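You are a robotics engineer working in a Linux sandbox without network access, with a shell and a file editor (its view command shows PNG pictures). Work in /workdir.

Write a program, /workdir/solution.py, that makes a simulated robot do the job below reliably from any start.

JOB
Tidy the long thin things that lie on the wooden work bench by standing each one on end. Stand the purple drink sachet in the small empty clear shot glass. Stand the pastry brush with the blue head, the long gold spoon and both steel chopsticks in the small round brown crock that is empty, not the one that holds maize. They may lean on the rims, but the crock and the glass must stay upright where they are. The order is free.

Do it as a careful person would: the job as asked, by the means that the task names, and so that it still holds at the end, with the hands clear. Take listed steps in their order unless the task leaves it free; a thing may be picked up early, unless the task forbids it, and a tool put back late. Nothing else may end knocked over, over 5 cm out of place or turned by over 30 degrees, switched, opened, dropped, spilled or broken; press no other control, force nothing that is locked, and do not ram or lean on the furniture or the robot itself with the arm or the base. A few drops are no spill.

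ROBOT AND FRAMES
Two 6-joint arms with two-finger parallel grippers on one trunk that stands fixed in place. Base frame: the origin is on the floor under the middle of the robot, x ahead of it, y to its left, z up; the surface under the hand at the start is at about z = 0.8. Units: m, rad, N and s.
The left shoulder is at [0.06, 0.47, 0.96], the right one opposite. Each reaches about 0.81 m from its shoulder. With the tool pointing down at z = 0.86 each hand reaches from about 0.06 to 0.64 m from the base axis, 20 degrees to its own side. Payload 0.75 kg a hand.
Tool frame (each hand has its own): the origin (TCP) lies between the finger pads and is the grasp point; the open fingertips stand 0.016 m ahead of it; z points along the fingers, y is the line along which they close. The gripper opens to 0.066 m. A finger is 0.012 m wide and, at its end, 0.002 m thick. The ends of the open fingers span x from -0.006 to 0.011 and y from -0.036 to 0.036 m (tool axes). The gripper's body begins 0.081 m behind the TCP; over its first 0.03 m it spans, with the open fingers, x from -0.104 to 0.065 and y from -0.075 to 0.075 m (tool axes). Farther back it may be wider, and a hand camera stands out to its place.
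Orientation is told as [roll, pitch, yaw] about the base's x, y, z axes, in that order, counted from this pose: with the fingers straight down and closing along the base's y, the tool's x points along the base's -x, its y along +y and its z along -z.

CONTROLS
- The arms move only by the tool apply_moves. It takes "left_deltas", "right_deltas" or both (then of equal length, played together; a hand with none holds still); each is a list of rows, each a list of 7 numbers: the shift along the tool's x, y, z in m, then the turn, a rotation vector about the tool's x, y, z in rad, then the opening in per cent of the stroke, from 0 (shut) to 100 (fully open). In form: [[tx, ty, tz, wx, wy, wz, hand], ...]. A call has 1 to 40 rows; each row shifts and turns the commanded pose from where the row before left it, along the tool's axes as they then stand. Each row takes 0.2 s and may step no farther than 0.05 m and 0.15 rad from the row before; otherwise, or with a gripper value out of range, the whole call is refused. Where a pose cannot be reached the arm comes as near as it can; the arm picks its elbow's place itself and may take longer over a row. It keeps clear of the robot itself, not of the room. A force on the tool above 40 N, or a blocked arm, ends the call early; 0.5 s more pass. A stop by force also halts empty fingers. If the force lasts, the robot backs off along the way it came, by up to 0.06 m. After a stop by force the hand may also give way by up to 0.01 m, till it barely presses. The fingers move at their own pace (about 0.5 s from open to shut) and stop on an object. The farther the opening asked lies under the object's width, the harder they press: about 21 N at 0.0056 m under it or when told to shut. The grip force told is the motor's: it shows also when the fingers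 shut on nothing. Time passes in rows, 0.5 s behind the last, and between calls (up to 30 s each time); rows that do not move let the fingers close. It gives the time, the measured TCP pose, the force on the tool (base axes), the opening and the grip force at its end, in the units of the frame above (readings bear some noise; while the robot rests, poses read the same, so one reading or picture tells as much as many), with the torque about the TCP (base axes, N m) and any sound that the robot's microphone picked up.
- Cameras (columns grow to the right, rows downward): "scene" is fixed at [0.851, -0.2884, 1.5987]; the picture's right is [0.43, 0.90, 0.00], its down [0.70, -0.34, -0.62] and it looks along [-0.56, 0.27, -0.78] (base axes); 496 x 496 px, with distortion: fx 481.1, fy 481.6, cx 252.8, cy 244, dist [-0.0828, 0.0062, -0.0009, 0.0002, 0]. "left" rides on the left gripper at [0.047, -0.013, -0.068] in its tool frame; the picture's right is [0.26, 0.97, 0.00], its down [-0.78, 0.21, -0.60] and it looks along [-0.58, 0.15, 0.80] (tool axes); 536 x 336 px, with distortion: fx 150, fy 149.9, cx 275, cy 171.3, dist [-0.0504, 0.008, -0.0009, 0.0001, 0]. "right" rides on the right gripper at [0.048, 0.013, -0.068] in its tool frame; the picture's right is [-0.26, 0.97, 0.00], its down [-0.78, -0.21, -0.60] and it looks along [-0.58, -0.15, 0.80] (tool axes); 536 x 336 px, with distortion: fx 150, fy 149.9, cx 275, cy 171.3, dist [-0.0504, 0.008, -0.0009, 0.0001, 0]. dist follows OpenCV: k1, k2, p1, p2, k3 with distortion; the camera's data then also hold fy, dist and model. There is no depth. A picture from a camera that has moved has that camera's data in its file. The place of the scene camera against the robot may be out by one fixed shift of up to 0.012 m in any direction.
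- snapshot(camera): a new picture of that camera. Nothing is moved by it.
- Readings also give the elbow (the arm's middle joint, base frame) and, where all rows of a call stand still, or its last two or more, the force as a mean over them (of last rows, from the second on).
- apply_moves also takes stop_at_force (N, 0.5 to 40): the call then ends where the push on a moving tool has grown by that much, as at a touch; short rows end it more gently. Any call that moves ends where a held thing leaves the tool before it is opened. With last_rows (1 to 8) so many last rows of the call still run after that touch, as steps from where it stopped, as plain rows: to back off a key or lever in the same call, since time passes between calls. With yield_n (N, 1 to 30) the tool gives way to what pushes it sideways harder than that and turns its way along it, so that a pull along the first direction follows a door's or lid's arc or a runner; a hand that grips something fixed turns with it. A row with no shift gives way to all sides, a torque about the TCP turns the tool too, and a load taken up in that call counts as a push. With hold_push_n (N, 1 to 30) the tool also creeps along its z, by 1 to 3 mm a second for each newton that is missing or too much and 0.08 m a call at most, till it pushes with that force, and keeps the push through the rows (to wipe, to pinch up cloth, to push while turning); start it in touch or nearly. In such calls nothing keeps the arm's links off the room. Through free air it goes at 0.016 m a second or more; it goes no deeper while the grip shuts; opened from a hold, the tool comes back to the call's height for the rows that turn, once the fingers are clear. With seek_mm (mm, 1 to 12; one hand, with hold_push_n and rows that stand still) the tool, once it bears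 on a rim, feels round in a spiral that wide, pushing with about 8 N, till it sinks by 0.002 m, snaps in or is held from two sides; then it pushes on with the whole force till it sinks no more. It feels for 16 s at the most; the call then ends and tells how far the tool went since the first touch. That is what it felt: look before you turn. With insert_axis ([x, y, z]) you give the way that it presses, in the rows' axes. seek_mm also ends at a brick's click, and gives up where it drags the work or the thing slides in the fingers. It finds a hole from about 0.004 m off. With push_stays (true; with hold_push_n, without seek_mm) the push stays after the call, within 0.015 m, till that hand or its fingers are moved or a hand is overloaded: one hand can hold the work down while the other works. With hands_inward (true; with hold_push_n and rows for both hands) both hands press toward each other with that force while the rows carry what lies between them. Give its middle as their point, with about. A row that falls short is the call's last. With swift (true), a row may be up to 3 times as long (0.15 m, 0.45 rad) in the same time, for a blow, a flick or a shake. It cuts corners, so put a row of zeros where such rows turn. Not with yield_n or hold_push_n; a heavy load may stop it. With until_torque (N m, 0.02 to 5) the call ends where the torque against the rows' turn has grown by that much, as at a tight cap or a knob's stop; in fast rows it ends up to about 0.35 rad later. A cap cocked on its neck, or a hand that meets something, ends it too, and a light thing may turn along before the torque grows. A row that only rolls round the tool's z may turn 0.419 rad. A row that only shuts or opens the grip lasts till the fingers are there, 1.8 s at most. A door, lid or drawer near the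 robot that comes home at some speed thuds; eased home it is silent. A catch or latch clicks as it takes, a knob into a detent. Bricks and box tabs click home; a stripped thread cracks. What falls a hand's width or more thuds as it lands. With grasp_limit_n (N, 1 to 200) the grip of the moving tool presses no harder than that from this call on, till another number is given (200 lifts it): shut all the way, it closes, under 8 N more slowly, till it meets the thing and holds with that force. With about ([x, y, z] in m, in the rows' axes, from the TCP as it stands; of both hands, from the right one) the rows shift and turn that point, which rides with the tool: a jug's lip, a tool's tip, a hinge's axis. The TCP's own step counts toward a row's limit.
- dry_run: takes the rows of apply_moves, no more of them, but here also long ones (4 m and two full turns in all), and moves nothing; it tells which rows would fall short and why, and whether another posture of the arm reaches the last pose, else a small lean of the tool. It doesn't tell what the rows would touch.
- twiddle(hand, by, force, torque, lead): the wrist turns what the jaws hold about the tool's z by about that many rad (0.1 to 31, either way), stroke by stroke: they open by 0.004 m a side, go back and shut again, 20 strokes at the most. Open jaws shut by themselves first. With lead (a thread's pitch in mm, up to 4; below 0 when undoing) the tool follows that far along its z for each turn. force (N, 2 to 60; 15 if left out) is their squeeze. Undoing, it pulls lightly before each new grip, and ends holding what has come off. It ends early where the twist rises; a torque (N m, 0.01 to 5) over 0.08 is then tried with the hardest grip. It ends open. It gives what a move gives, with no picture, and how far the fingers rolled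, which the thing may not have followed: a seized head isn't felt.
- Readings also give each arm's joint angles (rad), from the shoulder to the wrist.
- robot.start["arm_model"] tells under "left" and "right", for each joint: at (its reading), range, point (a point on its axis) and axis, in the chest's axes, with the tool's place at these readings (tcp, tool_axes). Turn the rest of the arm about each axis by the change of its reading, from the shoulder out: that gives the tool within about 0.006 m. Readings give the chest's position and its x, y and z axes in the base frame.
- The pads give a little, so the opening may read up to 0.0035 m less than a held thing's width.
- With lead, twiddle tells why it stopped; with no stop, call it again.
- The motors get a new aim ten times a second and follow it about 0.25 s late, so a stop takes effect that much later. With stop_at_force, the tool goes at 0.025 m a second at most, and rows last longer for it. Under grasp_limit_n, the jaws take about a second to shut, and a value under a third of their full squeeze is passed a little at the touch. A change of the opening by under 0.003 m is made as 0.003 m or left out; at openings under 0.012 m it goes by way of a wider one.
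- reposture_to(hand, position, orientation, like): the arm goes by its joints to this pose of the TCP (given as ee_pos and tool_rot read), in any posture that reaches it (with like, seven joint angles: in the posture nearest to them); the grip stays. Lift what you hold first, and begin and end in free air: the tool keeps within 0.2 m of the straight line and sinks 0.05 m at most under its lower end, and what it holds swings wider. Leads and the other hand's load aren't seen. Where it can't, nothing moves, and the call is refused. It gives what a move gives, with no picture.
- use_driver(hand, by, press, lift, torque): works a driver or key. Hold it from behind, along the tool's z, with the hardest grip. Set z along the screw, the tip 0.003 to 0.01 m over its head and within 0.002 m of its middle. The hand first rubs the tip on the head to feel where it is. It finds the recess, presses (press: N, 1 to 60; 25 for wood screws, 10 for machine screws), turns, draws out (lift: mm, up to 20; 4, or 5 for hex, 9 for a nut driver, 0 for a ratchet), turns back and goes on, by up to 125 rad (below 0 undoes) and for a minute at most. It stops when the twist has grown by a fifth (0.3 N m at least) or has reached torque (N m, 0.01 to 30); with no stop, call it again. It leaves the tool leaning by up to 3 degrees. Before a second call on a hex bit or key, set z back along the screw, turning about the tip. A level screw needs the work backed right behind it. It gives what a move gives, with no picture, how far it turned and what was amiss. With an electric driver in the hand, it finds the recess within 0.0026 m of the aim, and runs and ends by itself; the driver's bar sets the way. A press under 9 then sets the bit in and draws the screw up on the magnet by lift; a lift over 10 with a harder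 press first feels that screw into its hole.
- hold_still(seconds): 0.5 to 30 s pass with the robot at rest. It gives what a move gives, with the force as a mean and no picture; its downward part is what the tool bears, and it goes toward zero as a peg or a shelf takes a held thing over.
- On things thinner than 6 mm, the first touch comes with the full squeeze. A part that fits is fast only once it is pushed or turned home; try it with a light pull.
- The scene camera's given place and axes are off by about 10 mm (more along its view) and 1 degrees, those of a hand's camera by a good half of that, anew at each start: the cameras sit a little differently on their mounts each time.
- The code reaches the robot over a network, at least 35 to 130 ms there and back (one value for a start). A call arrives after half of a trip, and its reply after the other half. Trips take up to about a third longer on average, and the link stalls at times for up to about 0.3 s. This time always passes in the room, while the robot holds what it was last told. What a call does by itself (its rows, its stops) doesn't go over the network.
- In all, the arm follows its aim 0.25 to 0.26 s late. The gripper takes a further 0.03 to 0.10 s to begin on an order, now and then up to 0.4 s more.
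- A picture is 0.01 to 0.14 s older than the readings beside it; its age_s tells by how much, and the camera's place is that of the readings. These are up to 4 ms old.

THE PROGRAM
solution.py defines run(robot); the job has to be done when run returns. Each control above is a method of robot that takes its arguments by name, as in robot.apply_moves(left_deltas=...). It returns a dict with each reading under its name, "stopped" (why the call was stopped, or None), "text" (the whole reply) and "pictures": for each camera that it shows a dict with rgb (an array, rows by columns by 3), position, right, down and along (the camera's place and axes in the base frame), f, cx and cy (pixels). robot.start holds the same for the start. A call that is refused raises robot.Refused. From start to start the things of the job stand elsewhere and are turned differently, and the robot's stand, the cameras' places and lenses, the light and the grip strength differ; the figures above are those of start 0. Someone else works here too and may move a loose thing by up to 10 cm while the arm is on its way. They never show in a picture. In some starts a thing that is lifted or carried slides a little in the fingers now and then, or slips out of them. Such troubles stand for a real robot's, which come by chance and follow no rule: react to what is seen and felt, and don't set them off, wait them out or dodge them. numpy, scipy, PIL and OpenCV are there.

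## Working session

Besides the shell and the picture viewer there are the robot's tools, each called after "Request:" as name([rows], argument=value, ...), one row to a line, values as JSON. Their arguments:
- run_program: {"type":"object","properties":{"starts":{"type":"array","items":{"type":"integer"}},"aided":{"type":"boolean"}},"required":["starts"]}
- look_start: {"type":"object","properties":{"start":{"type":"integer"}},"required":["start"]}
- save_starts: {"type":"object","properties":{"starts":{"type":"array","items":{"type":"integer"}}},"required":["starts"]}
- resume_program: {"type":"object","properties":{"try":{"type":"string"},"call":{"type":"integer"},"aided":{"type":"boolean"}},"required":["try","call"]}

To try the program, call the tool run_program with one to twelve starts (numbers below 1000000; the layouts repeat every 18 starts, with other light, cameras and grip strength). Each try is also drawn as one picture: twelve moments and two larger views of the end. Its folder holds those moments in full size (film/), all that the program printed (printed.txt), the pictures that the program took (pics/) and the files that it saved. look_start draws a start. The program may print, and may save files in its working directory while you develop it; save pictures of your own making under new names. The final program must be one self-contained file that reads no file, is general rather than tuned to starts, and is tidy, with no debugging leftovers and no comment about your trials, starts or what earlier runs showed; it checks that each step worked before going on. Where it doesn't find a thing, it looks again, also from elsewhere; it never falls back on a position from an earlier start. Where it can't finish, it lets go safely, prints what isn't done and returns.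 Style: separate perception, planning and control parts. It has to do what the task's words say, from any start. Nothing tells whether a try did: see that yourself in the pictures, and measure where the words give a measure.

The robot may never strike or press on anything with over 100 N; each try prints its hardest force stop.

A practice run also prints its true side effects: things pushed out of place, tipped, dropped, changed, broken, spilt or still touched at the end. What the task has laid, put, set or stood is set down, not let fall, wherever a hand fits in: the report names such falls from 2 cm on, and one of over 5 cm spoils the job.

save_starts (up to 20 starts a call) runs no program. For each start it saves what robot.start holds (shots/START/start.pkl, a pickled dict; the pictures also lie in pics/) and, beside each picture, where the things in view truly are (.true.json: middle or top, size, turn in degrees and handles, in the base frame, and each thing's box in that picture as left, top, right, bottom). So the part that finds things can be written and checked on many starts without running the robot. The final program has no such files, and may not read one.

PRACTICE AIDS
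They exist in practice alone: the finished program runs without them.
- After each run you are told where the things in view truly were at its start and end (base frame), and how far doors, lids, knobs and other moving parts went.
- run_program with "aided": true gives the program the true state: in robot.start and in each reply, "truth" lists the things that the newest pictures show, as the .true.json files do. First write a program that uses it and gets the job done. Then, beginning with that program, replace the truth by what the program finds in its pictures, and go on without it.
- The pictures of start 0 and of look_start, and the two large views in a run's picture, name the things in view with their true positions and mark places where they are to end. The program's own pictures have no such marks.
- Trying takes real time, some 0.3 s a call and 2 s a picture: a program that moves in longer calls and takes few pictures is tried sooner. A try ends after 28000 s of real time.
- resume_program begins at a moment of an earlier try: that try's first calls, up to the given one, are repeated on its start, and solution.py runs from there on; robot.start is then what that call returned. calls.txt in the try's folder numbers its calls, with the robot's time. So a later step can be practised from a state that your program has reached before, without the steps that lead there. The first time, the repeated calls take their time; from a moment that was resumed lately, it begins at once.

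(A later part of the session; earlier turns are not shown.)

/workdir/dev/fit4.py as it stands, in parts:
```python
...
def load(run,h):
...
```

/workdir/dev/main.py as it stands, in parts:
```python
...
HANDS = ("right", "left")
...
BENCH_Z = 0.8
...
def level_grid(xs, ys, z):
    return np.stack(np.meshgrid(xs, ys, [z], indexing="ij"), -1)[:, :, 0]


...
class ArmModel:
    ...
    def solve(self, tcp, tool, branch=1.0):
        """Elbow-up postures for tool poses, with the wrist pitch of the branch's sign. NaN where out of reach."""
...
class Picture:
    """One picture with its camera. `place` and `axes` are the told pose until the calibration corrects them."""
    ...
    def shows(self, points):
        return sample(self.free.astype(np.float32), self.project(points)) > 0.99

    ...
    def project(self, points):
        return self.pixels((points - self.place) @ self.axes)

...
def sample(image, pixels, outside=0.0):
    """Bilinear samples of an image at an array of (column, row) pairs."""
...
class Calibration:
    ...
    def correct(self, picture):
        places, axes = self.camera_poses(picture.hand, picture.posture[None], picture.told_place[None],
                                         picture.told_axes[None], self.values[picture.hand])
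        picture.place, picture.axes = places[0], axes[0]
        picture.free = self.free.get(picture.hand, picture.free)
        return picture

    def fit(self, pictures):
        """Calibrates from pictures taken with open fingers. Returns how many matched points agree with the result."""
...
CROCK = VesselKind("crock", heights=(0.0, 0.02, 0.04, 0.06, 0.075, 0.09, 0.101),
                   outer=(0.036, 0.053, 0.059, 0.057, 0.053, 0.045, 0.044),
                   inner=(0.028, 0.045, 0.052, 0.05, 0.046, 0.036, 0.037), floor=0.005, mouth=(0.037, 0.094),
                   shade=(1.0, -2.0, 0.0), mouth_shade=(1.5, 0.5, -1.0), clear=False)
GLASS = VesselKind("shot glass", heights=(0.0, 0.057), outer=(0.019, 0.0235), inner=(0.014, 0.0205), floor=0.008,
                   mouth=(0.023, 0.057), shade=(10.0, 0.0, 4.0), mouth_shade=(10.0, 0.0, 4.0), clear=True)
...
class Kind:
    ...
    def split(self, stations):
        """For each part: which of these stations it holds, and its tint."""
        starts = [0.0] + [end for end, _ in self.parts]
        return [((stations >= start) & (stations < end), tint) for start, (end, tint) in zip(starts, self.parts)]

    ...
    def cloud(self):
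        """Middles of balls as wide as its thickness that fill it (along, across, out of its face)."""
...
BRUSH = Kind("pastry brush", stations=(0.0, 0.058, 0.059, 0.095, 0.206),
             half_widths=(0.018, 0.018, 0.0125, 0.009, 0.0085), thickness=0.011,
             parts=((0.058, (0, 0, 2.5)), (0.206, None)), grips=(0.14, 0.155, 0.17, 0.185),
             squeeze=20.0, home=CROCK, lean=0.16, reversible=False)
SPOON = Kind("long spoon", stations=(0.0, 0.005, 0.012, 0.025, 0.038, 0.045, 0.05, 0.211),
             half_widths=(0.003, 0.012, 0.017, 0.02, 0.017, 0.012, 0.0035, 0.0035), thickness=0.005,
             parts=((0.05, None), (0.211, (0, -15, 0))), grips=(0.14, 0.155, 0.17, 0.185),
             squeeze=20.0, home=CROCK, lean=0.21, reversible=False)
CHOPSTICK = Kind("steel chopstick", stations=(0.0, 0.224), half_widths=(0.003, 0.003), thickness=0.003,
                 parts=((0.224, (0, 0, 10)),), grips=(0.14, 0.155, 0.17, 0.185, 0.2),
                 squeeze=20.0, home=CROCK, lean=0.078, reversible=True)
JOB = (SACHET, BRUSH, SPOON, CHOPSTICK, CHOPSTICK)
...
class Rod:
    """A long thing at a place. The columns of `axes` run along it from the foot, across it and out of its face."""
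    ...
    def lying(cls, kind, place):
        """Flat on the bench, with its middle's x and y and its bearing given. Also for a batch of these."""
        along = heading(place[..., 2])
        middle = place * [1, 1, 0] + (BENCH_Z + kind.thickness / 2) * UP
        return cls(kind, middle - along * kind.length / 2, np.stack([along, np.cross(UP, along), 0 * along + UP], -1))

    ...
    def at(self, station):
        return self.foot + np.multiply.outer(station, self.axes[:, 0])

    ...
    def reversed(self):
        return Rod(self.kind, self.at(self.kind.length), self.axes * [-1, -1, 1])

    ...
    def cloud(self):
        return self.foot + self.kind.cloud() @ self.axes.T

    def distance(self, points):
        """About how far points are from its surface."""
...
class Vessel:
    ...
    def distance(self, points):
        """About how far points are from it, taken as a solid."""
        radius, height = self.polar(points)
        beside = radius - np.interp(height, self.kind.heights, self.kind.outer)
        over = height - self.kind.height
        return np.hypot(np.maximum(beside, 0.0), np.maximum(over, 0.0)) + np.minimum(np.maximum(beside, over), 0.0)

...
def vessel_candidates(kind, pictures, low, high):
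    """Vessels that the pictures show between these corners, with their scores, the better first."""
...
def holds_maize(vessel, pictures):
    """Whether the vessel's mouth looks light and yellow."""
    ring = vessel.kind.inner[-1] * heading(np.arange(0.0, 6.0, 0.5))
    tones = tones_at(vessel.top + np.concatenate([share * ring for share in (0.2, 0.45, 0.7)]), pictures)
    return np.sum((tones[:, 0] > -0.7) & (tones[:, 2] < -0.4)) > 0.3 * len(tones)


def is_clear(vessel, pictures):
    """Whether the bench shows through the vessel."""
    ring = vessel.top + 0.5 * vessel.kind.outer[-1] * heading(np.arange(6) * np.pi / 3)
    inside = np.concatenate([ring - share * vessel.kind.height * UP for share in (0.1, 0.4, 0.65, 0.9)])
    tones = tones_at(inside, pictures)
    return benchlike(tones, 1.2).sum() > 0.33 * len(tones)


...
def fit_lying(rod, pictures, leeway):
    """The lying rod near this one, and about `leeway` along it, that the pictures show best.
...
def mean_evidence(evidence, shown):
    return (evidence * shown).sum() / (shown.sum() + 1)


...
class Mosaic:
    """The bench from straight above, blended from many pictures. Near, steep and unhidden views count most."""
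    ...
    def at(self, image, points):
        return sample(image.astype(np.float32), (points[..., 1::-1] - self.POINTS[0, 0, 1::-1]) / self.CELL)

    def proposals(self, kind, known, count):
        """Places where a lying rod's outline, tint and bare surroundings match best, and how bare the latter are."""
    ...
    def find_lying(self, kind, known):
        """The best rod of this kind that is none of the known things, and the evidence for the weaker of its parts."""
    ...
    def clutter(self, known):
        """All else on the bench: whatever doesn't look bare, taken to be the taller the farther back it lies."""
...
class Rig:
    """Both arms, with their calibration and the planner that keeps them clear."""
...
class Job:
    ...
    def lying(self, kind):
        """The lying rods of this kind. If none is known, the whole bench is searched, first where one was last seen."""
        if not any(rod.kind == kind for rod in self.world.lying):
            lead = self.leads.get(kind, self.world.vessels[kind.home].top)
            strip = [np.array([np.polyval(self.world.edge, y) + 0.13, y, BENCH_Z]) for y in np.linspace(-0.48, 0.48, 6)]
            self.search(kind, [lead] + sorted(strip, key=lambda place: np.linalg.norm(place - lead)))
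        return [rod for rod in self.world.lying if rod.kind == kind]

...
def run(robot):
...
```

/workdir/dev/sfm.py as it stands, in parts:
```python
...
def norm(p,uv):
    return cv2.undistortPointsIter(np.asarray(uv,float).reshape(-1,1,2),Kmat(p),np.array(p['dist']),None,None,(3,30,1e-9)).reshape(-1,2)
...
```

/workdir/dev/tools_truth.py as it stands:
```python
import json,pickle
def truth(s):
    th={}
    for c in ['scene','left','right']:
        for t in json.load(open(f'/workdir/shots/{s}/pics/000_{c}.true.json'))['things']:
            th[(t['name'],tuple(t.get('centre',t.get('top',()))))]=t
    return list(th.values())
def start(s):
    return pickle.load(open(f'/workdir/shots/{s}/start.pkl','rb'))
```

View /workdir/runs/018_start308/film.png

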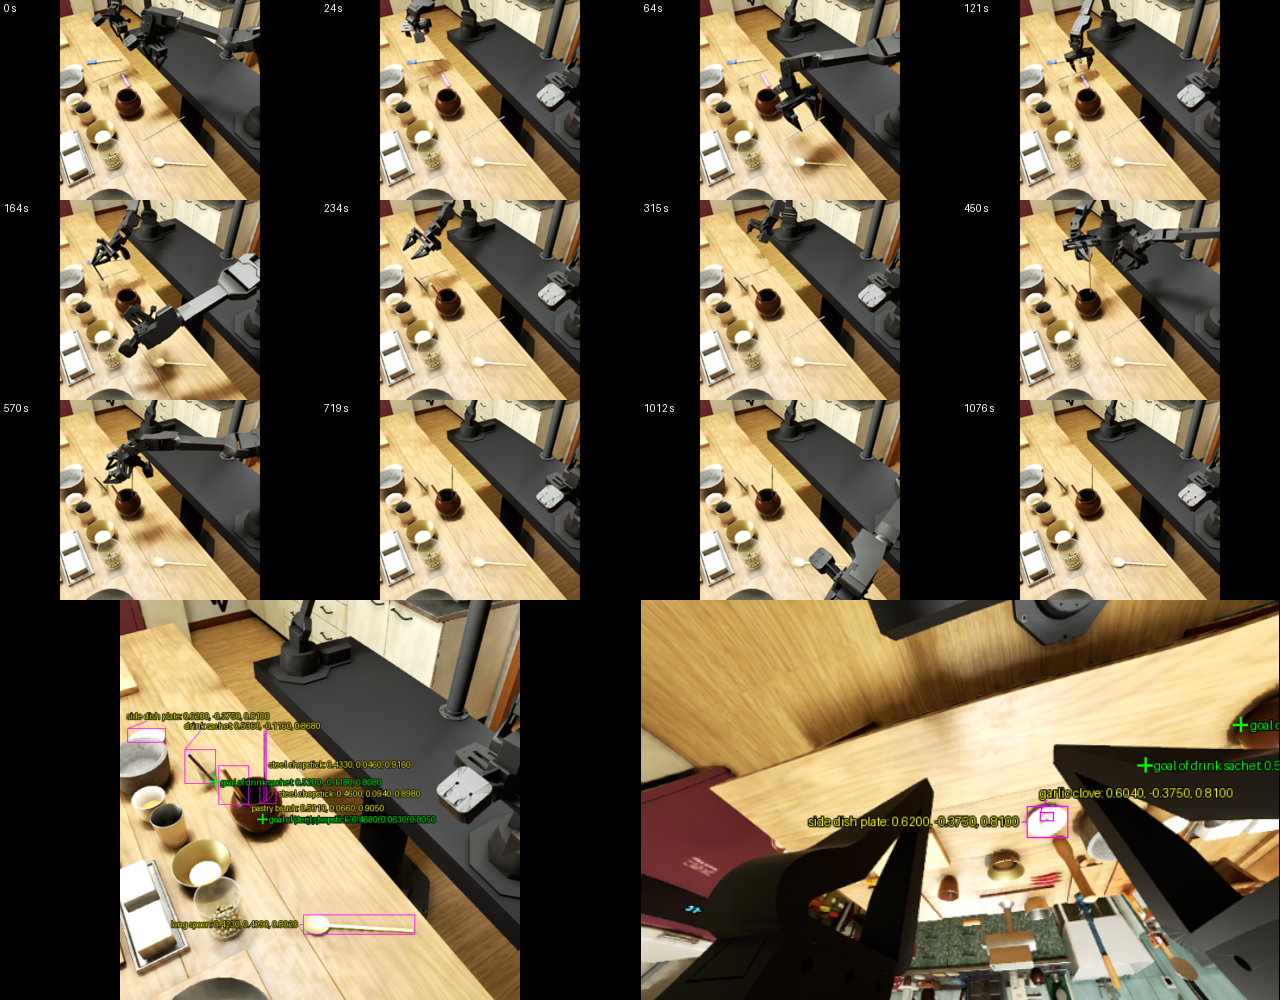

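```bash
cd /workdir; cat runs/018_start308/pics/007_right.json; echo; ls shots | head -50 | tr '\n' ' '; ls runs/013_start293/pics | wc -l; ls runs/012_start211/pics | wc -l; cat dev/t_ortho.py | head -30; df -h /workdir /tmp | tail -2
```

```text
{"position": [0.3925, -0.3258, 1.1149], "right": [0.178, -0.9413, 0.2868], "down": [-0.9798, -0.1966, -0.0367], "along": [0.0909, -0.2745, -0.9573], "f": 150.0, "cx": 275.0, "cy": 171.3, "fy": 149.9, "dist": [-0.0504, 0.008, -0.0009, 0.0001, 0], "model": "radial", "age_s": 0.09}
0 1 10 11 12 13 14 15 16 17 2 3 4 5 6 7 8 9 0
0
from t_cal import *
from tools_truth import truth
def grid(res=0.001,x=(0.22,0.78),y=(-0.62,0.62),z=0.802):
    X,Y=np.meshgrid(np.arange(*x,res),np.arange(*y,res),indexing='ij'); return np.stack([X,Y,np.full_like(X,z)],-1)
def draw_truth(im,s,res=0.001,x0=.22,y0=-.62):
    for t in truth(s%18):
        if 'centre' not in t or 'size' not in t: continue
        c=np.array(t['centre'][:2]); d=heading(np.radians(t.get('yaw',0)))[:2]
        f=lambda p:(int(round((p[1]-y0)/res*16)),int(round((p[0]-x0)/res*16)))
        if t['size'][0]>3*t['size'][1]:
            for e in (-1,1):
                n=np.array([-d[1],d[0]]); q=c+e*d*t['size'][0]/2
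                cv2.line(im,f(q+e*d*.004),f(q+e*d*.02),(255,0,0),1,cv2.LINE_AA,4); cv2.line(im,f(q+n*.008),f(q+n*.02),(255,0,0),1,cv2.LINE_AA,4)
        else: cv2.circle(im,f(c),int(t['size'][0]/2/res*16),(255,0,0),1,cv2.LINE_AA,4)
if __name__=='__main__':
    ims=[]
    for run in sys.argv[1:]:
        s,log,arms,cal,pics=loadlog(run,slice(0,11)); cal.values,cal.fingers,_=pickle.load(open(f'/workdir/runs/{run}/cal0.pkl','rb'))
        G=grid(); acc=0;W=1e-9
        for p in pics:
            cal.correct(p); u=p.project(G); d=np.linalg.norm(G-p.place,axis=-1)
            w=(sample(p.free.astype(np.float32),u)>.99)*((p.place[2]-.8)/d**2)**4
            acc=acc+sample(p.rgb,u)*w[...,None]; W=W+w
        im=(acc/W[...,None]).astype(np.uint8); draw_truth(im,int(run.split('start')[1])); ims.append(im)
    cv2.imwrite('pics/a.png',np.vstack(ims)[...,::-1])
/dev/vda        252G  2.6G   79G   4% /
/dev/vda        252G  2.6G   79G   4% /ls: cannot access 'runs/013_start293/pics': No such file or directory
ls: cannot access 'runs/012_start211/pics': No such file or directory
```

Request:
save_starts(starts=[303,304,305,306,307,308,309,310,311,316])

```text
shots/303: start.pkl, pics/000_scene.true.json, pics/000_right.true.json, pics/000_left.true.json
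shots/304: start.pkl, pics/000_scene.true.json, pics/000_right.true.json, pics/000_left.true.json
shots/305: start.pkl, pics/000_scene.true.json, pics/000_right.true.json, pics/000_left.true.json
shots/306: start.pkl, pics/000_scene.true.json, pics/000_right.true.json, pics/000_left.true.json
shots/307: start.pkl, pics/000_scene.true.json, pics/000_right.true.json, pics/000_left.true.json
shots/308: start.pkl, pics/000_scene.true.json, pics/000_right.true.json, pics/000_left.true.json
shots/309: start.pkl, pics/000_scene.true.json, pics/000_right.true.json, pics/000_left.true.json
shots/310: start.pkl, pics/000_scene.true.json, pics/000_right.true.json, pics/000_left.true.json
shots/311: start.pkl, pics/000_scene.true.json, pics/000_right.true.json, pics/000_left.true.json
shots/316: start.pkl, pics/000_scene.true.json, pics/000_right.true.json, pics/000_left.true.json
```

```bash
cd /workdir; for d in runs/*; do [ -d $d/pics ] && echo -n "$(basename $d):$(ls $d/pics | wc -l) "; done; echo; ls runs/*/log.pkl
```

```text
015_start302:6 016_start293:230 016_start296:144 016_start297:138 016_start302:152 017_start293:154 017_start294:166 017_start298:138 017_start300:160 018_start303:122 018_start304:122 018_start305:110 018_start306:112 018_start307:120 018_start308:316 018_start309:116 018_start310:110 018_start311:118 018_start316:156 
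runs/004_start0/log.pkl
runs/004_start21/log.pkl
runs/006_start0/log.pkl
runs/006_start1/log.pkl
runs/008_start101/log.pkl
runs/008_start102/log.pkl
runs/008_start103/log.pkl
runs/008_start104/log.pkl
runs/008_start105/log.pkl
runs/008_start106/log.pkl
runs/016_start293/log.pkl
runs/016_start296/log.pkl
runs/016_start297/log.pkl
runs/016_start302/log.pkl
runs/017_start293/log.pkl
runs/017_start294/log.pkl
runs/017_start298/log.pkl
runs/017_start300/log.pkl
```

```bash
cd /workdir/dev; cat > sets.py <<'EOF'
"""Calibrated picture sets of finished runs, from their pics folders or logs. Cached in /tmp/sets."""
import glob,json,os,pickle,sys
import main
from main import *
from PIL import Image
from tools_truth import truth
np.set_printoptions(precision=3,suppress=True,linewidth=170)
Picture.__getstate__=lambda p:{k:v for k,v in p.__dict__.items() if k!='tones'}
os.makedirs('/tmp/sets',exist_ok=True)
class Fake:
    def __init__(s,start): s.start=start
def build(run):
    f=f'/tmp/sets/{run}.pkl'
    if os.path.exists(f): return pickle.load(open(f,'rb'))
    n=int(run.split('start')[1]); d=f'/workdir/runs/{run}'
    if os.path.exists(d+'/log.pkl'): start,_,x=pickle.load(open(d+'/log.pkl','rb'))
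    else: start=pickle.load(open(f'/workdir/shots/{n}/start.pkl','rb'))
    if os.path.exists(d+'/pics'):
        rig=Rig(Fake(start)); cal=rig.calibration; pics=[]
        for j in sorted(glob.glob(d+'/pics/*.json')):
            call,hand=os.path.basename(j)[:-5].split('_')
            if call=='000' or hand not in HANDS: continue
            data=json.load(open(j)); data['rgb']=np.array(Image.open(j[:-5]+'.png').convert('RGB'))
            p=Picture(data,hand,None); pl,ax=cal.mounts[hand]; tool=p.axes@ax.T
            p.posture=cal.arms[hand].solve(p.place-tool@pl,tool); p.call=int(call); pics.append(p)
        cal.fit(pics[:20]); pics=[cal.correct(p) for p in pics]
    else: pics=x['pics']
    pickle.dump(pics,open(f,'wb')); return pics
def runs(): return sorted(os.path.basename(f)[:-4] for f in glob.glob('/tmp/sets/*.pkl'))
def true_rods(run):
    K={k.name:k for k in JOB}
    return [Rod.lying(K[t['name']],np.r_[t['centre'][:2],np.radians(t['yaw'])]) for t in truth(int(run.split('start')[1])%18) if t['name'] in K]
def n(run):
    try: return run,len(build(run))
    except Exception as e: return run,repr(e)
if __name__=='__main__':
    import multiprocessing as mp
    with mp.Pool(2) as p: print(p.map(n,[os.path.basename(d) for a in sys.argv[1:] for d in sorted(glob.glob('/workdir/runs/'+a+'*'))],1))
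EOF
export OMP_NUM_THREADS=1; cat tools_truth.py | head -20; time python sets.py 018 016 017_start294 017_start298 017_start300 008
```

```text
import json,pickle
def truth(s):
    th={}
    for c in ['scene','left','right']:
        for t in json.load(open(f'/workdir/shots/{s}/pics/000_{c}.true.json'))['things']:
            th[(t['name'],tuple(t.get('centre',t.get('top',()))))]=t
    return list(th.values())
def start(s):
    return pickle.load(open(f'/workdir/shots/{s}/start.pkl','rb'))
[('018_start303', 58), ('018_start304', 58), ('018_start305', 52), ('018_start306', 53), ('018_start307', 57), ('018_start308', 155), ('018_start309', 55), ('018_start310', 52), ('018_start311', 56), ('018_start316', 75), ('016_start293', 112), ('016_start296', 69), ('016_start297', 66), ('016_start302', 73), ('017_start294', 80), ('017_start298', 66), ('017_start300', 77), ('008_start101', 20), ('008_start102', 20), ('008_start103', 20), ('008_start104', 20), ('008_start105', 20), ('008_start106', 20)]
real	2m2.326s
user	3m20.608s
sys	0m24.392s
```

```bash
cd /workdir/dev; cat > t_sp.py <<'EOF'
from sets import *
run=sys.argv[1]; pics=build(run); rod=[r for r in true_rods(run) if r.kind==SPOON][0]
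m=Mosaic(pics[:20]); print('true',rod.place)
for pr,around in m.proposals(SPOON,[],6):
    r,e,s=fit_lying(pr,m.pictures,.012); print(pr.place,'%.2f'%around,[round(float(mean_evidence(e[p],s[p])),2) for p,_ in SPOON.split(SPOON.marks)])
near=sorted(pics,key=lambda p:-p.shows(rod.at(SPOON.marks)).mean()/np.linalg.norm(p.place-rod.middle)**3)[:12]
S,A=np.meshgrid(np.arange(-.03,.24,.0005),np.arange(-.03,.03,.0005)); G=rod.foot+S[...,None]*rod.axes[:,0]+A[...,None]*rod.axes[:,1]
ims=[]
for p in near:
    u=p.project(G); im=sample(p.rgb,u); ims.append(im); t=sample(p.tones,u,np.nan)
    print(p.call,np.median(im[57:63,200:340].reshape(-1,3),0),np.median(im[np.r_[20:35,85:100],200:340].reshape(-1,3),0),np.nanmedian(t[57:63,200:340].reshape(-1,3),0)-np.nanmedian(t[np.r_[20:35,85:100],200:340].reshape(-1,3),0))
cv2.imwrite('../pics/sp308.png',np.hstack([np.vstack(ims[:6]),np.vstack(ims[6:])])[...,::-1])
EOF
python t_sp.py 018_start308
```

```text
true [ 0.423  0.409 -0.611]
[ 0.424 -0.384  2.749] 0.97 [0.52, 0.29]
[ 0.444 -0.234  3.142] 0.99 [0.25, 0.51]
[0.578 0.22  1.571] 0.82 [0.48, 0.01]
[ 0.56   0.076 -1.833] 0.85 [0.47, 0.04]
[ 0.54   0.122 -1.527] 0.87 [0.37, 0.05]
[ 0.584  0.066 -1.484] 0.86 [0.45, 0.06]
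173 [254. 241. 155.] [255. 247. 166.] [-0.025  0.036 -0.09 ]
338 [255. 254. 182.] [171.5 169.5 123. ] [-0.038  0.024 -0.19 ]
417 [255. 254. 175.] [170.5 168.  121. ] [-0.044  0.029 -0.209]
411 [255. 255. 249.] [255. 255. 213.] [0.048 0.001 0.283]
176 [136. 127. 114.] [254. 254. 225.] [ 0.006 -0.     0.03 ]
347 [255. 255. 252.] [255. 255. 226.] [0.032 0.001 0.186]
413 [255. 255. 210.] [255. 254. 183.] [ 0.042 -0.001  0.247]
343 [255. 255. 211.] [255. 255. 187.] [0.036 0.    0.213]
44 [244. 201. 110.] [171. 115.  62.] [ 0.423 -0.395  0.069]
46 [255. 255. 247.] [255. 255. 207.] [0.041 0.02  0.292]
409 [253. 212. 120.] [245. 184. 108.] [ 0.066 -0.25  -0.005]
178 [237. 195. 109.] [236. 176. 103.] [ 0.025 -0.219 -0.04 ]
```

View /workdir/pics/sp308.png

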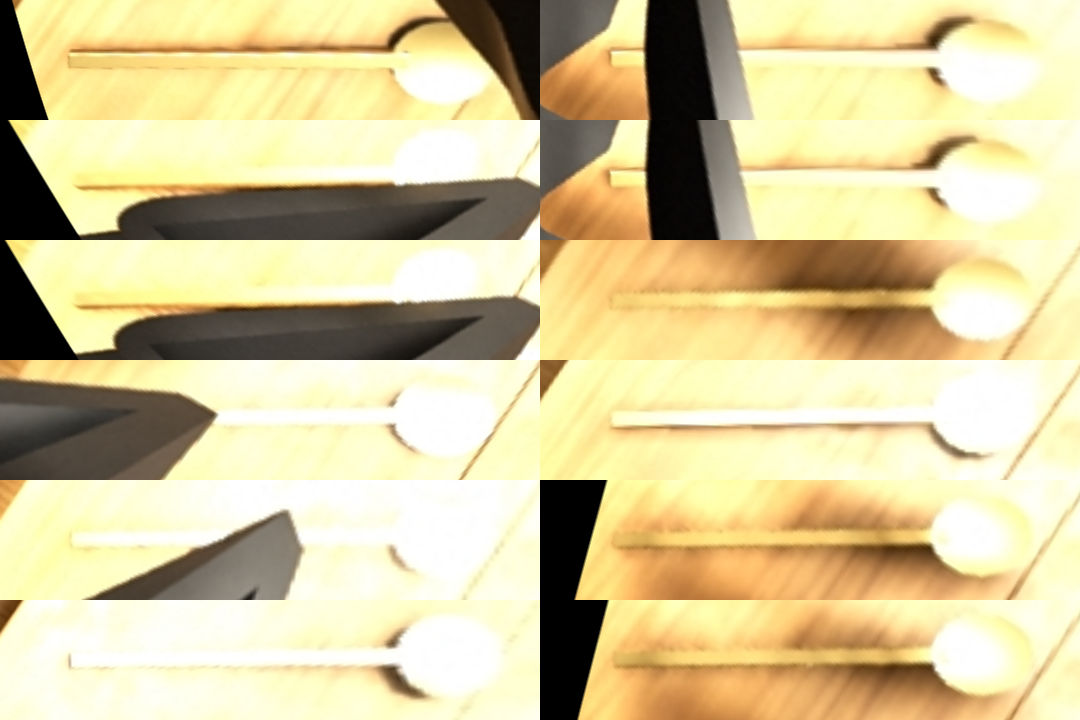

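Request:
save_starts(starts=[1000,1001,1002,1003,1004,1005,1006,1007,1008,1009,1010,1011,1012,1013,1014,1015,1016,1017,1018,1019])

```text
shots/1000: start.pkl, pics/000_scene.true.json, pics/000_right.true.json, pics/000_left.true.json
shots/1001: start.pkl, pics/000_scene.true.json, pics/000_right.true.json, pics/000_left.true.json
shots/1002: start.pkl, pics/000_scene.true.json, pics/000_right.true.json, pics/000_left.true.json
shots/1003: start.pkl, pics/000_scene.true.json, pics/000_right.true.json, pics/000_left.true.json
shots/1004: start.pkl, pics/000_scene.true.json, pics/000_right.true.json, pics/000_left.true.json
shots/1005: start.pkl, pics/000_scene.true.json, pics/000_right.true.json, pics/000_left.true.json
shots/1006: start.pkl, pics/000_scene.true.json, pics/000_right.true.json, pics/000_left.true.json
shots/1007: start.pkl, pics/000_scene.true.json, pics/000_right.true.json, pics/000_left.true.json
shots/1008: start.pkl, pics/000_scene.true.json, pics/000_right.true.json, pics/000_left.true.json
shots/1009: start.pkl, pics/000_scene.true.json, pics/000_right.true.json, pics/000_left.true.json
shots/1010: start.pkl, pics/000_scene.true.json, pics/000_right.true.json, pics/000_left.true.json
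shots/1011: start.pkl, pics/000_scene.true.json, pics/000_right.true.json, pics/000_left.true.json
shots/1012: start.pkl, pics/000_scene.true.json, pics/000_right.true.json, pics/000_left.true.json
shots/1013: start.pkl, pics/000_scene.true.json, pics/000_right.true.json, pics/000_left.true.json
shots/1014: start.pkl, pics/000_scene.true.json, pics/000_right.true.json, pics/000_left.true.json
shots/1015: start.pkl, pics/000_scene.true.json, pics/000_right.true.json, pics/000_left.true.json
shots/1016: start.pkl, pics/000_scene.true.json, pics/000_right.true.json, pics/000_left.true.json
shots/1017: start.pkl, pics/000_scene.true.json, pics/000_right.true.json, pics/000_left.true.json
shots/1018: start.pkl, pics/000_scene.true.json, pics/000_right.true.json, pics/000_left.true.json
shots/1019: start.pkl, pics/000_scene.true.json, pics/000_right.true.json, pics/000_left.true.json
```

Request:
save_starts(starts=[1020,1021,1022,1023,1024,1025,1026,1027,1028,1029,1030,1031,1032,1033,1034,1035,1036,1037,1038,1039])

```text
shots/1020: start.pkl, pics/000_scene.true.json, pics/000_right.true.json, pics/000_left.true.json
shots/1021: start.pkl, pics/000_scene.true.json, pics/000_right.true.json, pics/000_left.true.json
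shots/1022: start.pkl, pics/000_scene.true.json, pics/000_right.true.json, pics/000_left.true.json
shots/1023: start.pkl, pics/000_scene.true.json, pics/000_right.true.json, pics/000_left.true.json
shots/1024: start.pkl, pics/000_scene.true.json, pics/000_right.true.json, pics/000_left.true.json
shots/1025: start.pkl, pics/000_scene.true.json, pics/000_right.true.json, pics/000_left.true.json
shots/1026: start.pkl, pics/000_scene.true.json, pics/000_right.true.json, pics/000_left.true.json
shots/1027: start.pkl, pics/000_scene.true.json, pics/000_right.true.json, pics/000_left.true.json
shots/1028: start.pkl, pics/000_scene.true.json, pics/000_right.true.json, pics/000_left.true.json
shots/1029: start.pkl, pics/000_scene.true.json, pics/000_right.true.json, pics/000_left.true.json
shots/1030: start.pkl, pics/000_scene.true.json, pics/000_right.true.json, pics/000_left.true.json
shots/1031: start.pkl, pics/000_scene.true.json, pics/000_right.true.json, pics/000_left.true.json
shots/1032: start.pkl, pics/000_scene.true.json, pics/000_right.true.json, pics/000_left.true.json
shots/1033: start.pkl, pics/000_scene.true.json, pics/000_right.true.json, pics/000_left.true.json
shots/1034: start.pkl, pics/000_scene.true.json, pics/000_right.true.json, pics/000_left.true.json
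shots/1035: start.pkl, pics/000_scene.true.json, pics/000_right.true.json, pics/000_left.true.json
shots/1036: start.pkl, pics/000_scene.true.json, pics/000_right.true.json, pics/000_left.true.json
shots/1037: start.pkl, pics/000_scene.true.json, pics/000_right.true.json, pics/000_left.true.json
shots/1038: start.pkl, pics/000_scene.true.json, pics/000_right.true.json, pics/000_left.true.json
shots/1039: start.pkl, pics/000_scene.true.json, pics/000_right.true.json, pics/000_left.true.json
```

Request:
save_starts(starts=[1040,1041,1042,1043,1044,1045,1046,1047,1048,1049,1050,1051,1052,1053,1054,1055,1056,1057,1058,1059])

```text
shots/1040: start.pkl, pics/000_scene.true.json, pics/000_right.true.json, pics/000_left.true.json
shots/1041: start.pkl, pics/000_scene.true.json, pics/000_right.true.json, pics/000_left.true.json
shots/1042: start.pkl, pics/000_scene.true.json, pics/000_right.true.json, pics/000_left.true.json
shots/1043: start.pkl, pics/000_scene.true.json, pics/000_right.true.json, pics/000_left.true.json
shots/1044: start.pkl, pics/000_scene.true.json, pics/000_right.true.json, pics/000_left.true.json
shots/1045: start.pkl, pics/000_scene.true.json, pics/000_right.true.json, pics/000_left.true.json
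shots/1046: start.pkl, pics/000_scene.true.json, pics/000_right.true.json, pics/000_left.true.json
shots/1047: start.pkl, pics/000_scene.true.json, pics/000_right.true.json, pics/000_left.true.json
shots/1048: start.pkl, pics/000_scene.true.json, pics/000_right.true.json, pics/000_left.true.json
shots/1049: start.pkl, pics/000_scene.true.json, pics/000_right.true.json, pics/000_left.true.json
shots/1050: start.pkl, pics/000_scene.true.json, pics/000_right.true.json, pics/000_left.true.json
shots/1051: start.pkl, pics/000_scene.true.json, pics/000_right.true.json, pics/000_left.true.json
shots/1052: start.pkl, pics/000_scene.true.json, pics/000_right.true.json, pics/000_left.true.json
shots/1053: start.pkl, pics/000_scene.true.json, pics/000_right.true.json, pics/000_left.true.json
shots/1054: start.pkl, pics/000_scene.true.json, pics/000_right.true.json, pics/000_left.true.json
shots/1055: start.pkl, pics/000_scene.true.json, pics/000_right.true.json, pics/000_left.true.json
shots/1056: start.pkl, pics/000_scene.true.json, pics/000_right.true.json, pics/000_left.true.json
shots/1057: start.pkl, pics/000_scene.true.json, pics/000_right.true.json, pics/000_left.true.json
shots/1058: start.pkl, pics/000_scene.true.json, pics/000_right.true.json, pics/000_left.true.json
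shots/1059: start.pkl, pics/000_scene.true.json, pics/000_right.true.json, pics/000_left.true.json
```

```bash
cd /workdir/dev; cat > t_exp.py <<'EOF'
from sets import *
R=[]
spots=level_grid(np.arange(0.38,0.56,0.01),np.arange(-0.5,0.5,0.01),BENCH_Z).reshape(-1,3)
for d in glob.glob('/workdir/shots/*'):
    s=pickle.load(open(d+'/start.pkl','rb'))
    for h in HANDS:
        p=Picture(s['pictures'][h],h,None); v=sample(p.rgb,p.project(spots[p.shows(spots)])).astype(float); v=v[v[:,0]>v[:,2]+25]
        g=p.rgb.astype(np.float32)[...,1]; noise=np.median(np.abs(g-cv2.medianBlur(g,3))[g<240]+0)+np.mean(np.minimum(np.abs(g-cv2.medianBlur(g,3)),6)[g<240])
        R.append((int(d.split('/')[-1]),h[0],np.median(v,0),(v[:,1]>245).mean(),noise))
R.sort(key=lambda r:-r[2].sum()); print(len(R))
f=lambda r:'%d%s %s %.2f n%.1f'%(r[0],r[1],r[2].astype(int),r[3],r[4])
print(' | '.join(f(r) for r in R[:14])); print(' | '.join(f(r) for r in R[len(R)//2-1:len(R)//2+1])); print(' | '.join(f(r) for r in R[-8:]))
R.sort(key=lambda r:-r[4]); print('noisy',' | '.join(f(r) for r in R[:6]))
R.sort(key=lambda r:r[2][2]/r[2][1]); print('cast',' | '.join(f(r) for r in R[:4]+R[-4:]))
for run in runs():
    pics=build(run)[:20]; o=[]
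    for h in HANDS:
        v=np.vstack([sample(p.rgb,p.project(spots[p.shows(spots)&(np.linalg.norm(spots-p.place,axis=1)<.4)])) for p in pics if p.hand==h]); o.append('%d/%.2f'%(np.median(v[:,1]),(v[:,1]>245).mean()))
    print(run[-3:],*o,end=' | ')
EOF
python t_exp.py
```

```text
176
8r [255 253 198] 0.68 n0.7 | 1048r [254 251 190] 0.59 n2.0 | 1020r [254 242 195] 0.41 n1.1 | 1049l [254 243 190] 0.41 n2.1 | 1040r [254 237 194] 0.29 n0.7 | 316l [254 242 188] 0.44 n1.0 | 308l [254 251 178] 0.57 n1.2 | 14l [254 243 185] 0.42 n1.0 | 8l [254 241 186] 0.45 n2.4 | 1003l [254 236 190] 0.26 n1.0 | 0r [253 233 187] 0.07 n0.9 | 316r [254 235 183] 0.36 n1.1 | 1040l [253 235 180] 0.32 n2.2 | 1037r [251 231 185] 0.16 n2.1
1057r [235 209 154] 0.00 n2.2 | 9l [245 208 144] 0.01 n2.1
3l [210 182 125] 0.00 n2.3 | 12r [198 179 136] 0.00 n2.7 | 1000l [212 179 120] 0.00 n0.8 | 1007l [198 174 128] 0.00 n0.7 | 1020l [193 170 127] 0.00 n0.7 | 1032l [200 172 118] 0.00 n2.1 | 1036l [201 168 119] 0.00 n0.6 | 1041l [194 165 119] 0.00 n2.4
noisy 17l [226 195 131] 0.00 n2.7 | 1054l [249 217 157] 0.06 n2.7 | 12r [198 179 136] 0.00 n2.7 | 9r [225 196 148] 0.00 n2.6 | 306r [235 208 152] 0.00 n2.6 | 1007r [223 201 148] 0.00 n2.6
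cast 1012l [253 208 136] 0.14 n0.9 | 1047l [224 196 131] 0.00 n2.2 | 1056l [253 218 146] 0.02 n2.1 | 1000l [212 179 120] 0.00 n0.8 | 1044r [231 216 175] 0.00 n1.0 | 1003r [232 217 176] 0.00 n2.2 | 1051r [244 230 188] 0.03 n0.7 | 1040r [254 237 194] 0.29 n0.7
101 189/0.00 184/0.00 | 102 231/0.19 221/0.17 | 103 198/0.01 221/0.13 | 104 211/0.08 183/0.00 | 105 183/0.00 219/0.11 | 106 216/0.10 235/0.34 | 293 216/0.06 189/0.00 | 296 209/0.05 207/0.01 | 297 213/0.06 200/0.01 | 302 207/0.03 215/0.10 | 294 199/0.03 213/0.00 | 298 191/0.00 182/0.01 | 300 207/0.02 210/0.03 | 303 218/0.08 204/0.01 | 304 202/0.01 208/0.03 | 305 218/0.12 210/0.05 | 306 212/0.09 210/0.02 | 307 199/0.01 204/0.01 | 308 224/0.17 254/0.72 | 309 207/0.02 195/0.01 | 310 192/0.00 186/0.00 | 311 211/0.04 215/0.10 | 316 223/0.02 252/0.59 | 
```

```bash
cd /workdir/dev; cat > t_over.py <<'EOF'
"""Stock-taking on stored surveys with the exposure scaled so that the bench's green is at a given level."""
from sets import *
import multiprocessing as mp
spots=level_grid(np.arange(0.38,0.56,0.01),np.arange(-0.5,0.5,0.01),BENCH_Z).reshape(-1,3)
def exposed(run,level):
    pics=build(run)
    for h in HANDS if level else ():
        v=np.vstack([sample(p.rgb,p.project(spots[p.shows(spots)&(np.linalg.norm(spots-p.place,axis=1)<.4)])) for p in pics[:20] if p.hand==h])
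        g=np.median(v[:,1]); gain=level/g if g<245 else 1
        for p in pics:
            if p.hand==h: p.rgb=np.clip(p.rgb*gain+.5,0,255).astype(np.uint8)
    return pics
def vessels(run):
    T={t['name']:np.array(t['centre'][:2]) for t in truth(int(run.split('start')[1])%18) if 'centre' in t}
    return [Vessel(CROCK,T['small crock']),Vessel(GLASS,T['small glass'])]
def one(a):
    run,level,ves=a; pics=exposed(run,level)[:20]; m=Mosaic(pics); known=vessels(run); T=true_rods(run); o=[run[-3:]]; E=[]
    for V in known if ves else ():
        k=V.kind; f=[(v,s) for v,s in vessel_candidates(k,pics,(m.edge[1]+.02,-.6),(.68,.6)) if (is_clear(v,pics) if k.clear else not holds_maize(v,pics))]+[(Vessel(k,np.zeros(2)),0)]*2
        o.append('%.2f/%.2f:%.0f'%(f[0][1],f[1][1],1000*np.linalg.norm(f[0][0].centre-V.centre)))
    for k in JOB:
        r,e=m.find_lying(k,known); t=min([t for t in T if t.kind==k],key=lambda t:np.linalg.norm(t.middle-r.middle) if r else 0); T.remove(t)
        d=np.linalg.norm(t.middle-r.middle) if r else 1
        o.append('%.2f%s'%(e,'' if d<.008 else '!%.0f'%(1000*d))); known.append(r if d<.008 else t if k!=SPOON and k!=BRUSH else t.reversed()); E.append(e*(d<.008))
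    if ves:
        c=m.clutter(known); o.append('clut %.0f e%s'%(1000*min(c.distance(r.cloud()).min() for r in known[2:]),np.round(m.edge,3)))
    F=[m.find_lying(k,known)[1] for k in (SPOON,CHOPSTICK)]; o.append('false %.2f %.2f'%tuple(F))
    return ' '.join(o),E+F
if __name__=='__main__':
    for level in map(int,sys.argv[2:]):
        with mp.Pool(2) as p: R=p.map(one,[(r,level,'v' in sys.argv[1]) for r in runs()],1)
        if 'q' not in sys.argv[1]: print('\n'.join(r[0] for r in R))
        A=np.sort([r[1] for r in R],0); print(level,'min',A[0,:5],'3rd',A[2,:5],'med',np.median(A,0)[:5],'false',A[-1,5:],flush=True)
EOF
export OMP_NUM_THREADS=1; time python t_over.py v 270
```

```text
101 0.52/0.12:4 0.08/0.07:526 0.48 0.42 0.26 0.49 0.38 clut 3 e[0.021 0.306] false 0.08 0.26
102 0.51/0.10:5 0.13/0.12:8 0.41 0.40 0.27 0.53 0.22!9 clut 3 e[-0.008  0.302] false 0.17 0.16
103 0.46/0.09:6 0.19/0.08:4 0.46 0.46 0.33!8 0.59 0.56 clut 15 e[0.009 0.308] false 0.03 0.28
104 0.51/0.10:7 0.21/0.10:7 0.57 0.49!10 0.27 0.34!35 0.30!9 clut 0 e[0.005 0.3  ] false 0.21 0.20
105 0.52/0.12:2 0.20/0.08:2 0.35 0.47 0.27 0.38 0.32 clut 9 e[0.002 0.304] false 0.04 0.17
106 0.45/0.11:2 0.19/0.07:4 0.27 0.41 0.07!549 0.31 0.27 clut 21 e[-0.005  0.307] false 0.07 0.09
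293 0.52/0.13:4 0.12/0.07:247 0.27!8 0.47 0.34!18 0.49 0.49 clut 0 e[-0.006  0.359] false 0.13 0.27
296 0.54/0.11:2 0.20/0.07:1 0.43 0.40 0.29 0.55 0.49 clut 5 e[-0.004  0.356] false 0.11 0.29
297 0.51/0.16:2 0.08/0.06:265 0.41 0.45 0.30 0.60 0.41 clut 3 e[-0.001  0.356] false 0.06 0.28
302 0.56/0.14:7 0.14/0.07:5 0.48 0.46!9 0.29!9 0.57 0.42 clut 0 e[0.007 0.301] false 0.04 0.19
294 0.47/0.14:4 0.15/0.08:1 0.35 0.31 0.02!405 0.37 0.31 clut 3 e[0.028 0.313] false 0.06 0.20
298 0.55/0.14:2 0.07/0.07:466 0.38 0.13!584 0.31 0.47 0.40 clut 9 e[-0.048  0.325] false 0.03 0.23
300 0.54/0.11:4 0.10/0.07:453 0.40 0.42 0.32 0.47 0.43 clut 3 e[-0.008  0.303] false 0.15 0.21
303 0.54/0.13:2 0.19/0.07:4 0.46 0.42 0.29 0.48 0.42 clut 0 e[0.006 0.314] false 0.03 0.20
304 0.50/0.14:4 0.21/0.12:7 0.40 0.37 0.33 0.35 0.25 clut 3 e[-0.002  0.307] false 0.22 0.21
305 0.53/0.14:2 0.20/0.08:2 0.50 0.44 0.34 0.48 0.45 clut 0 e[0.005 0.309] false 0.05 0.25
306 0.54/0.13:4 0.21/0.08:2 0.41 0.57 0.17!9 0.47 0.42 clut 3 e[0.001 0.309] false 0.06 0.26
307 0.46/0.13:9 0.18/0.08:10 0.41!9 0.41!12 0.25!12 0.49!10 0.49!373 clut 15 e[-0.002  0.315] false 0.17 0.49
308 0.52/0.12:4 0.17/0.09:5 0.51 0.44 0.04!741 0.55 0.34 clut 3 e[0.009 0.304] false 0.04 0.14
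309 0.46/0.14:4 0.15/0.08:7 0.46 0.40 0.43!9 0.49 0.43 clut 15 e[0.032 0.321] false 0.11 0.26
310 0.55/0.15:2 0.24/0.08:3 0.47 0.49 0.35 0.43 0.34 clut 5 e[-0.006  0.308] false 0.05 0.21
311 0.55/0.14:5 0.08/0.07:234 0.40!9 0.48 0.32!18 0.57 0.51 clut 3 e[-0.006  0.359] false 0.08 0.30
316 0.52/0.10:2 0.28/0.11:2 0.47 0.42 0.43 0.52 0.46 clut 3 e[0.    0.305] false 0.05 0.21
270 min [0. 0. 0. 0. 0.] 3rd [0.    0.    0.    0.309 0.   ] med [0.414 0.419 0.266 0.481 0.413] false [0.216 0.486]
real	8m32.868s
user	16m3.602s
sys	0m4.325s
```

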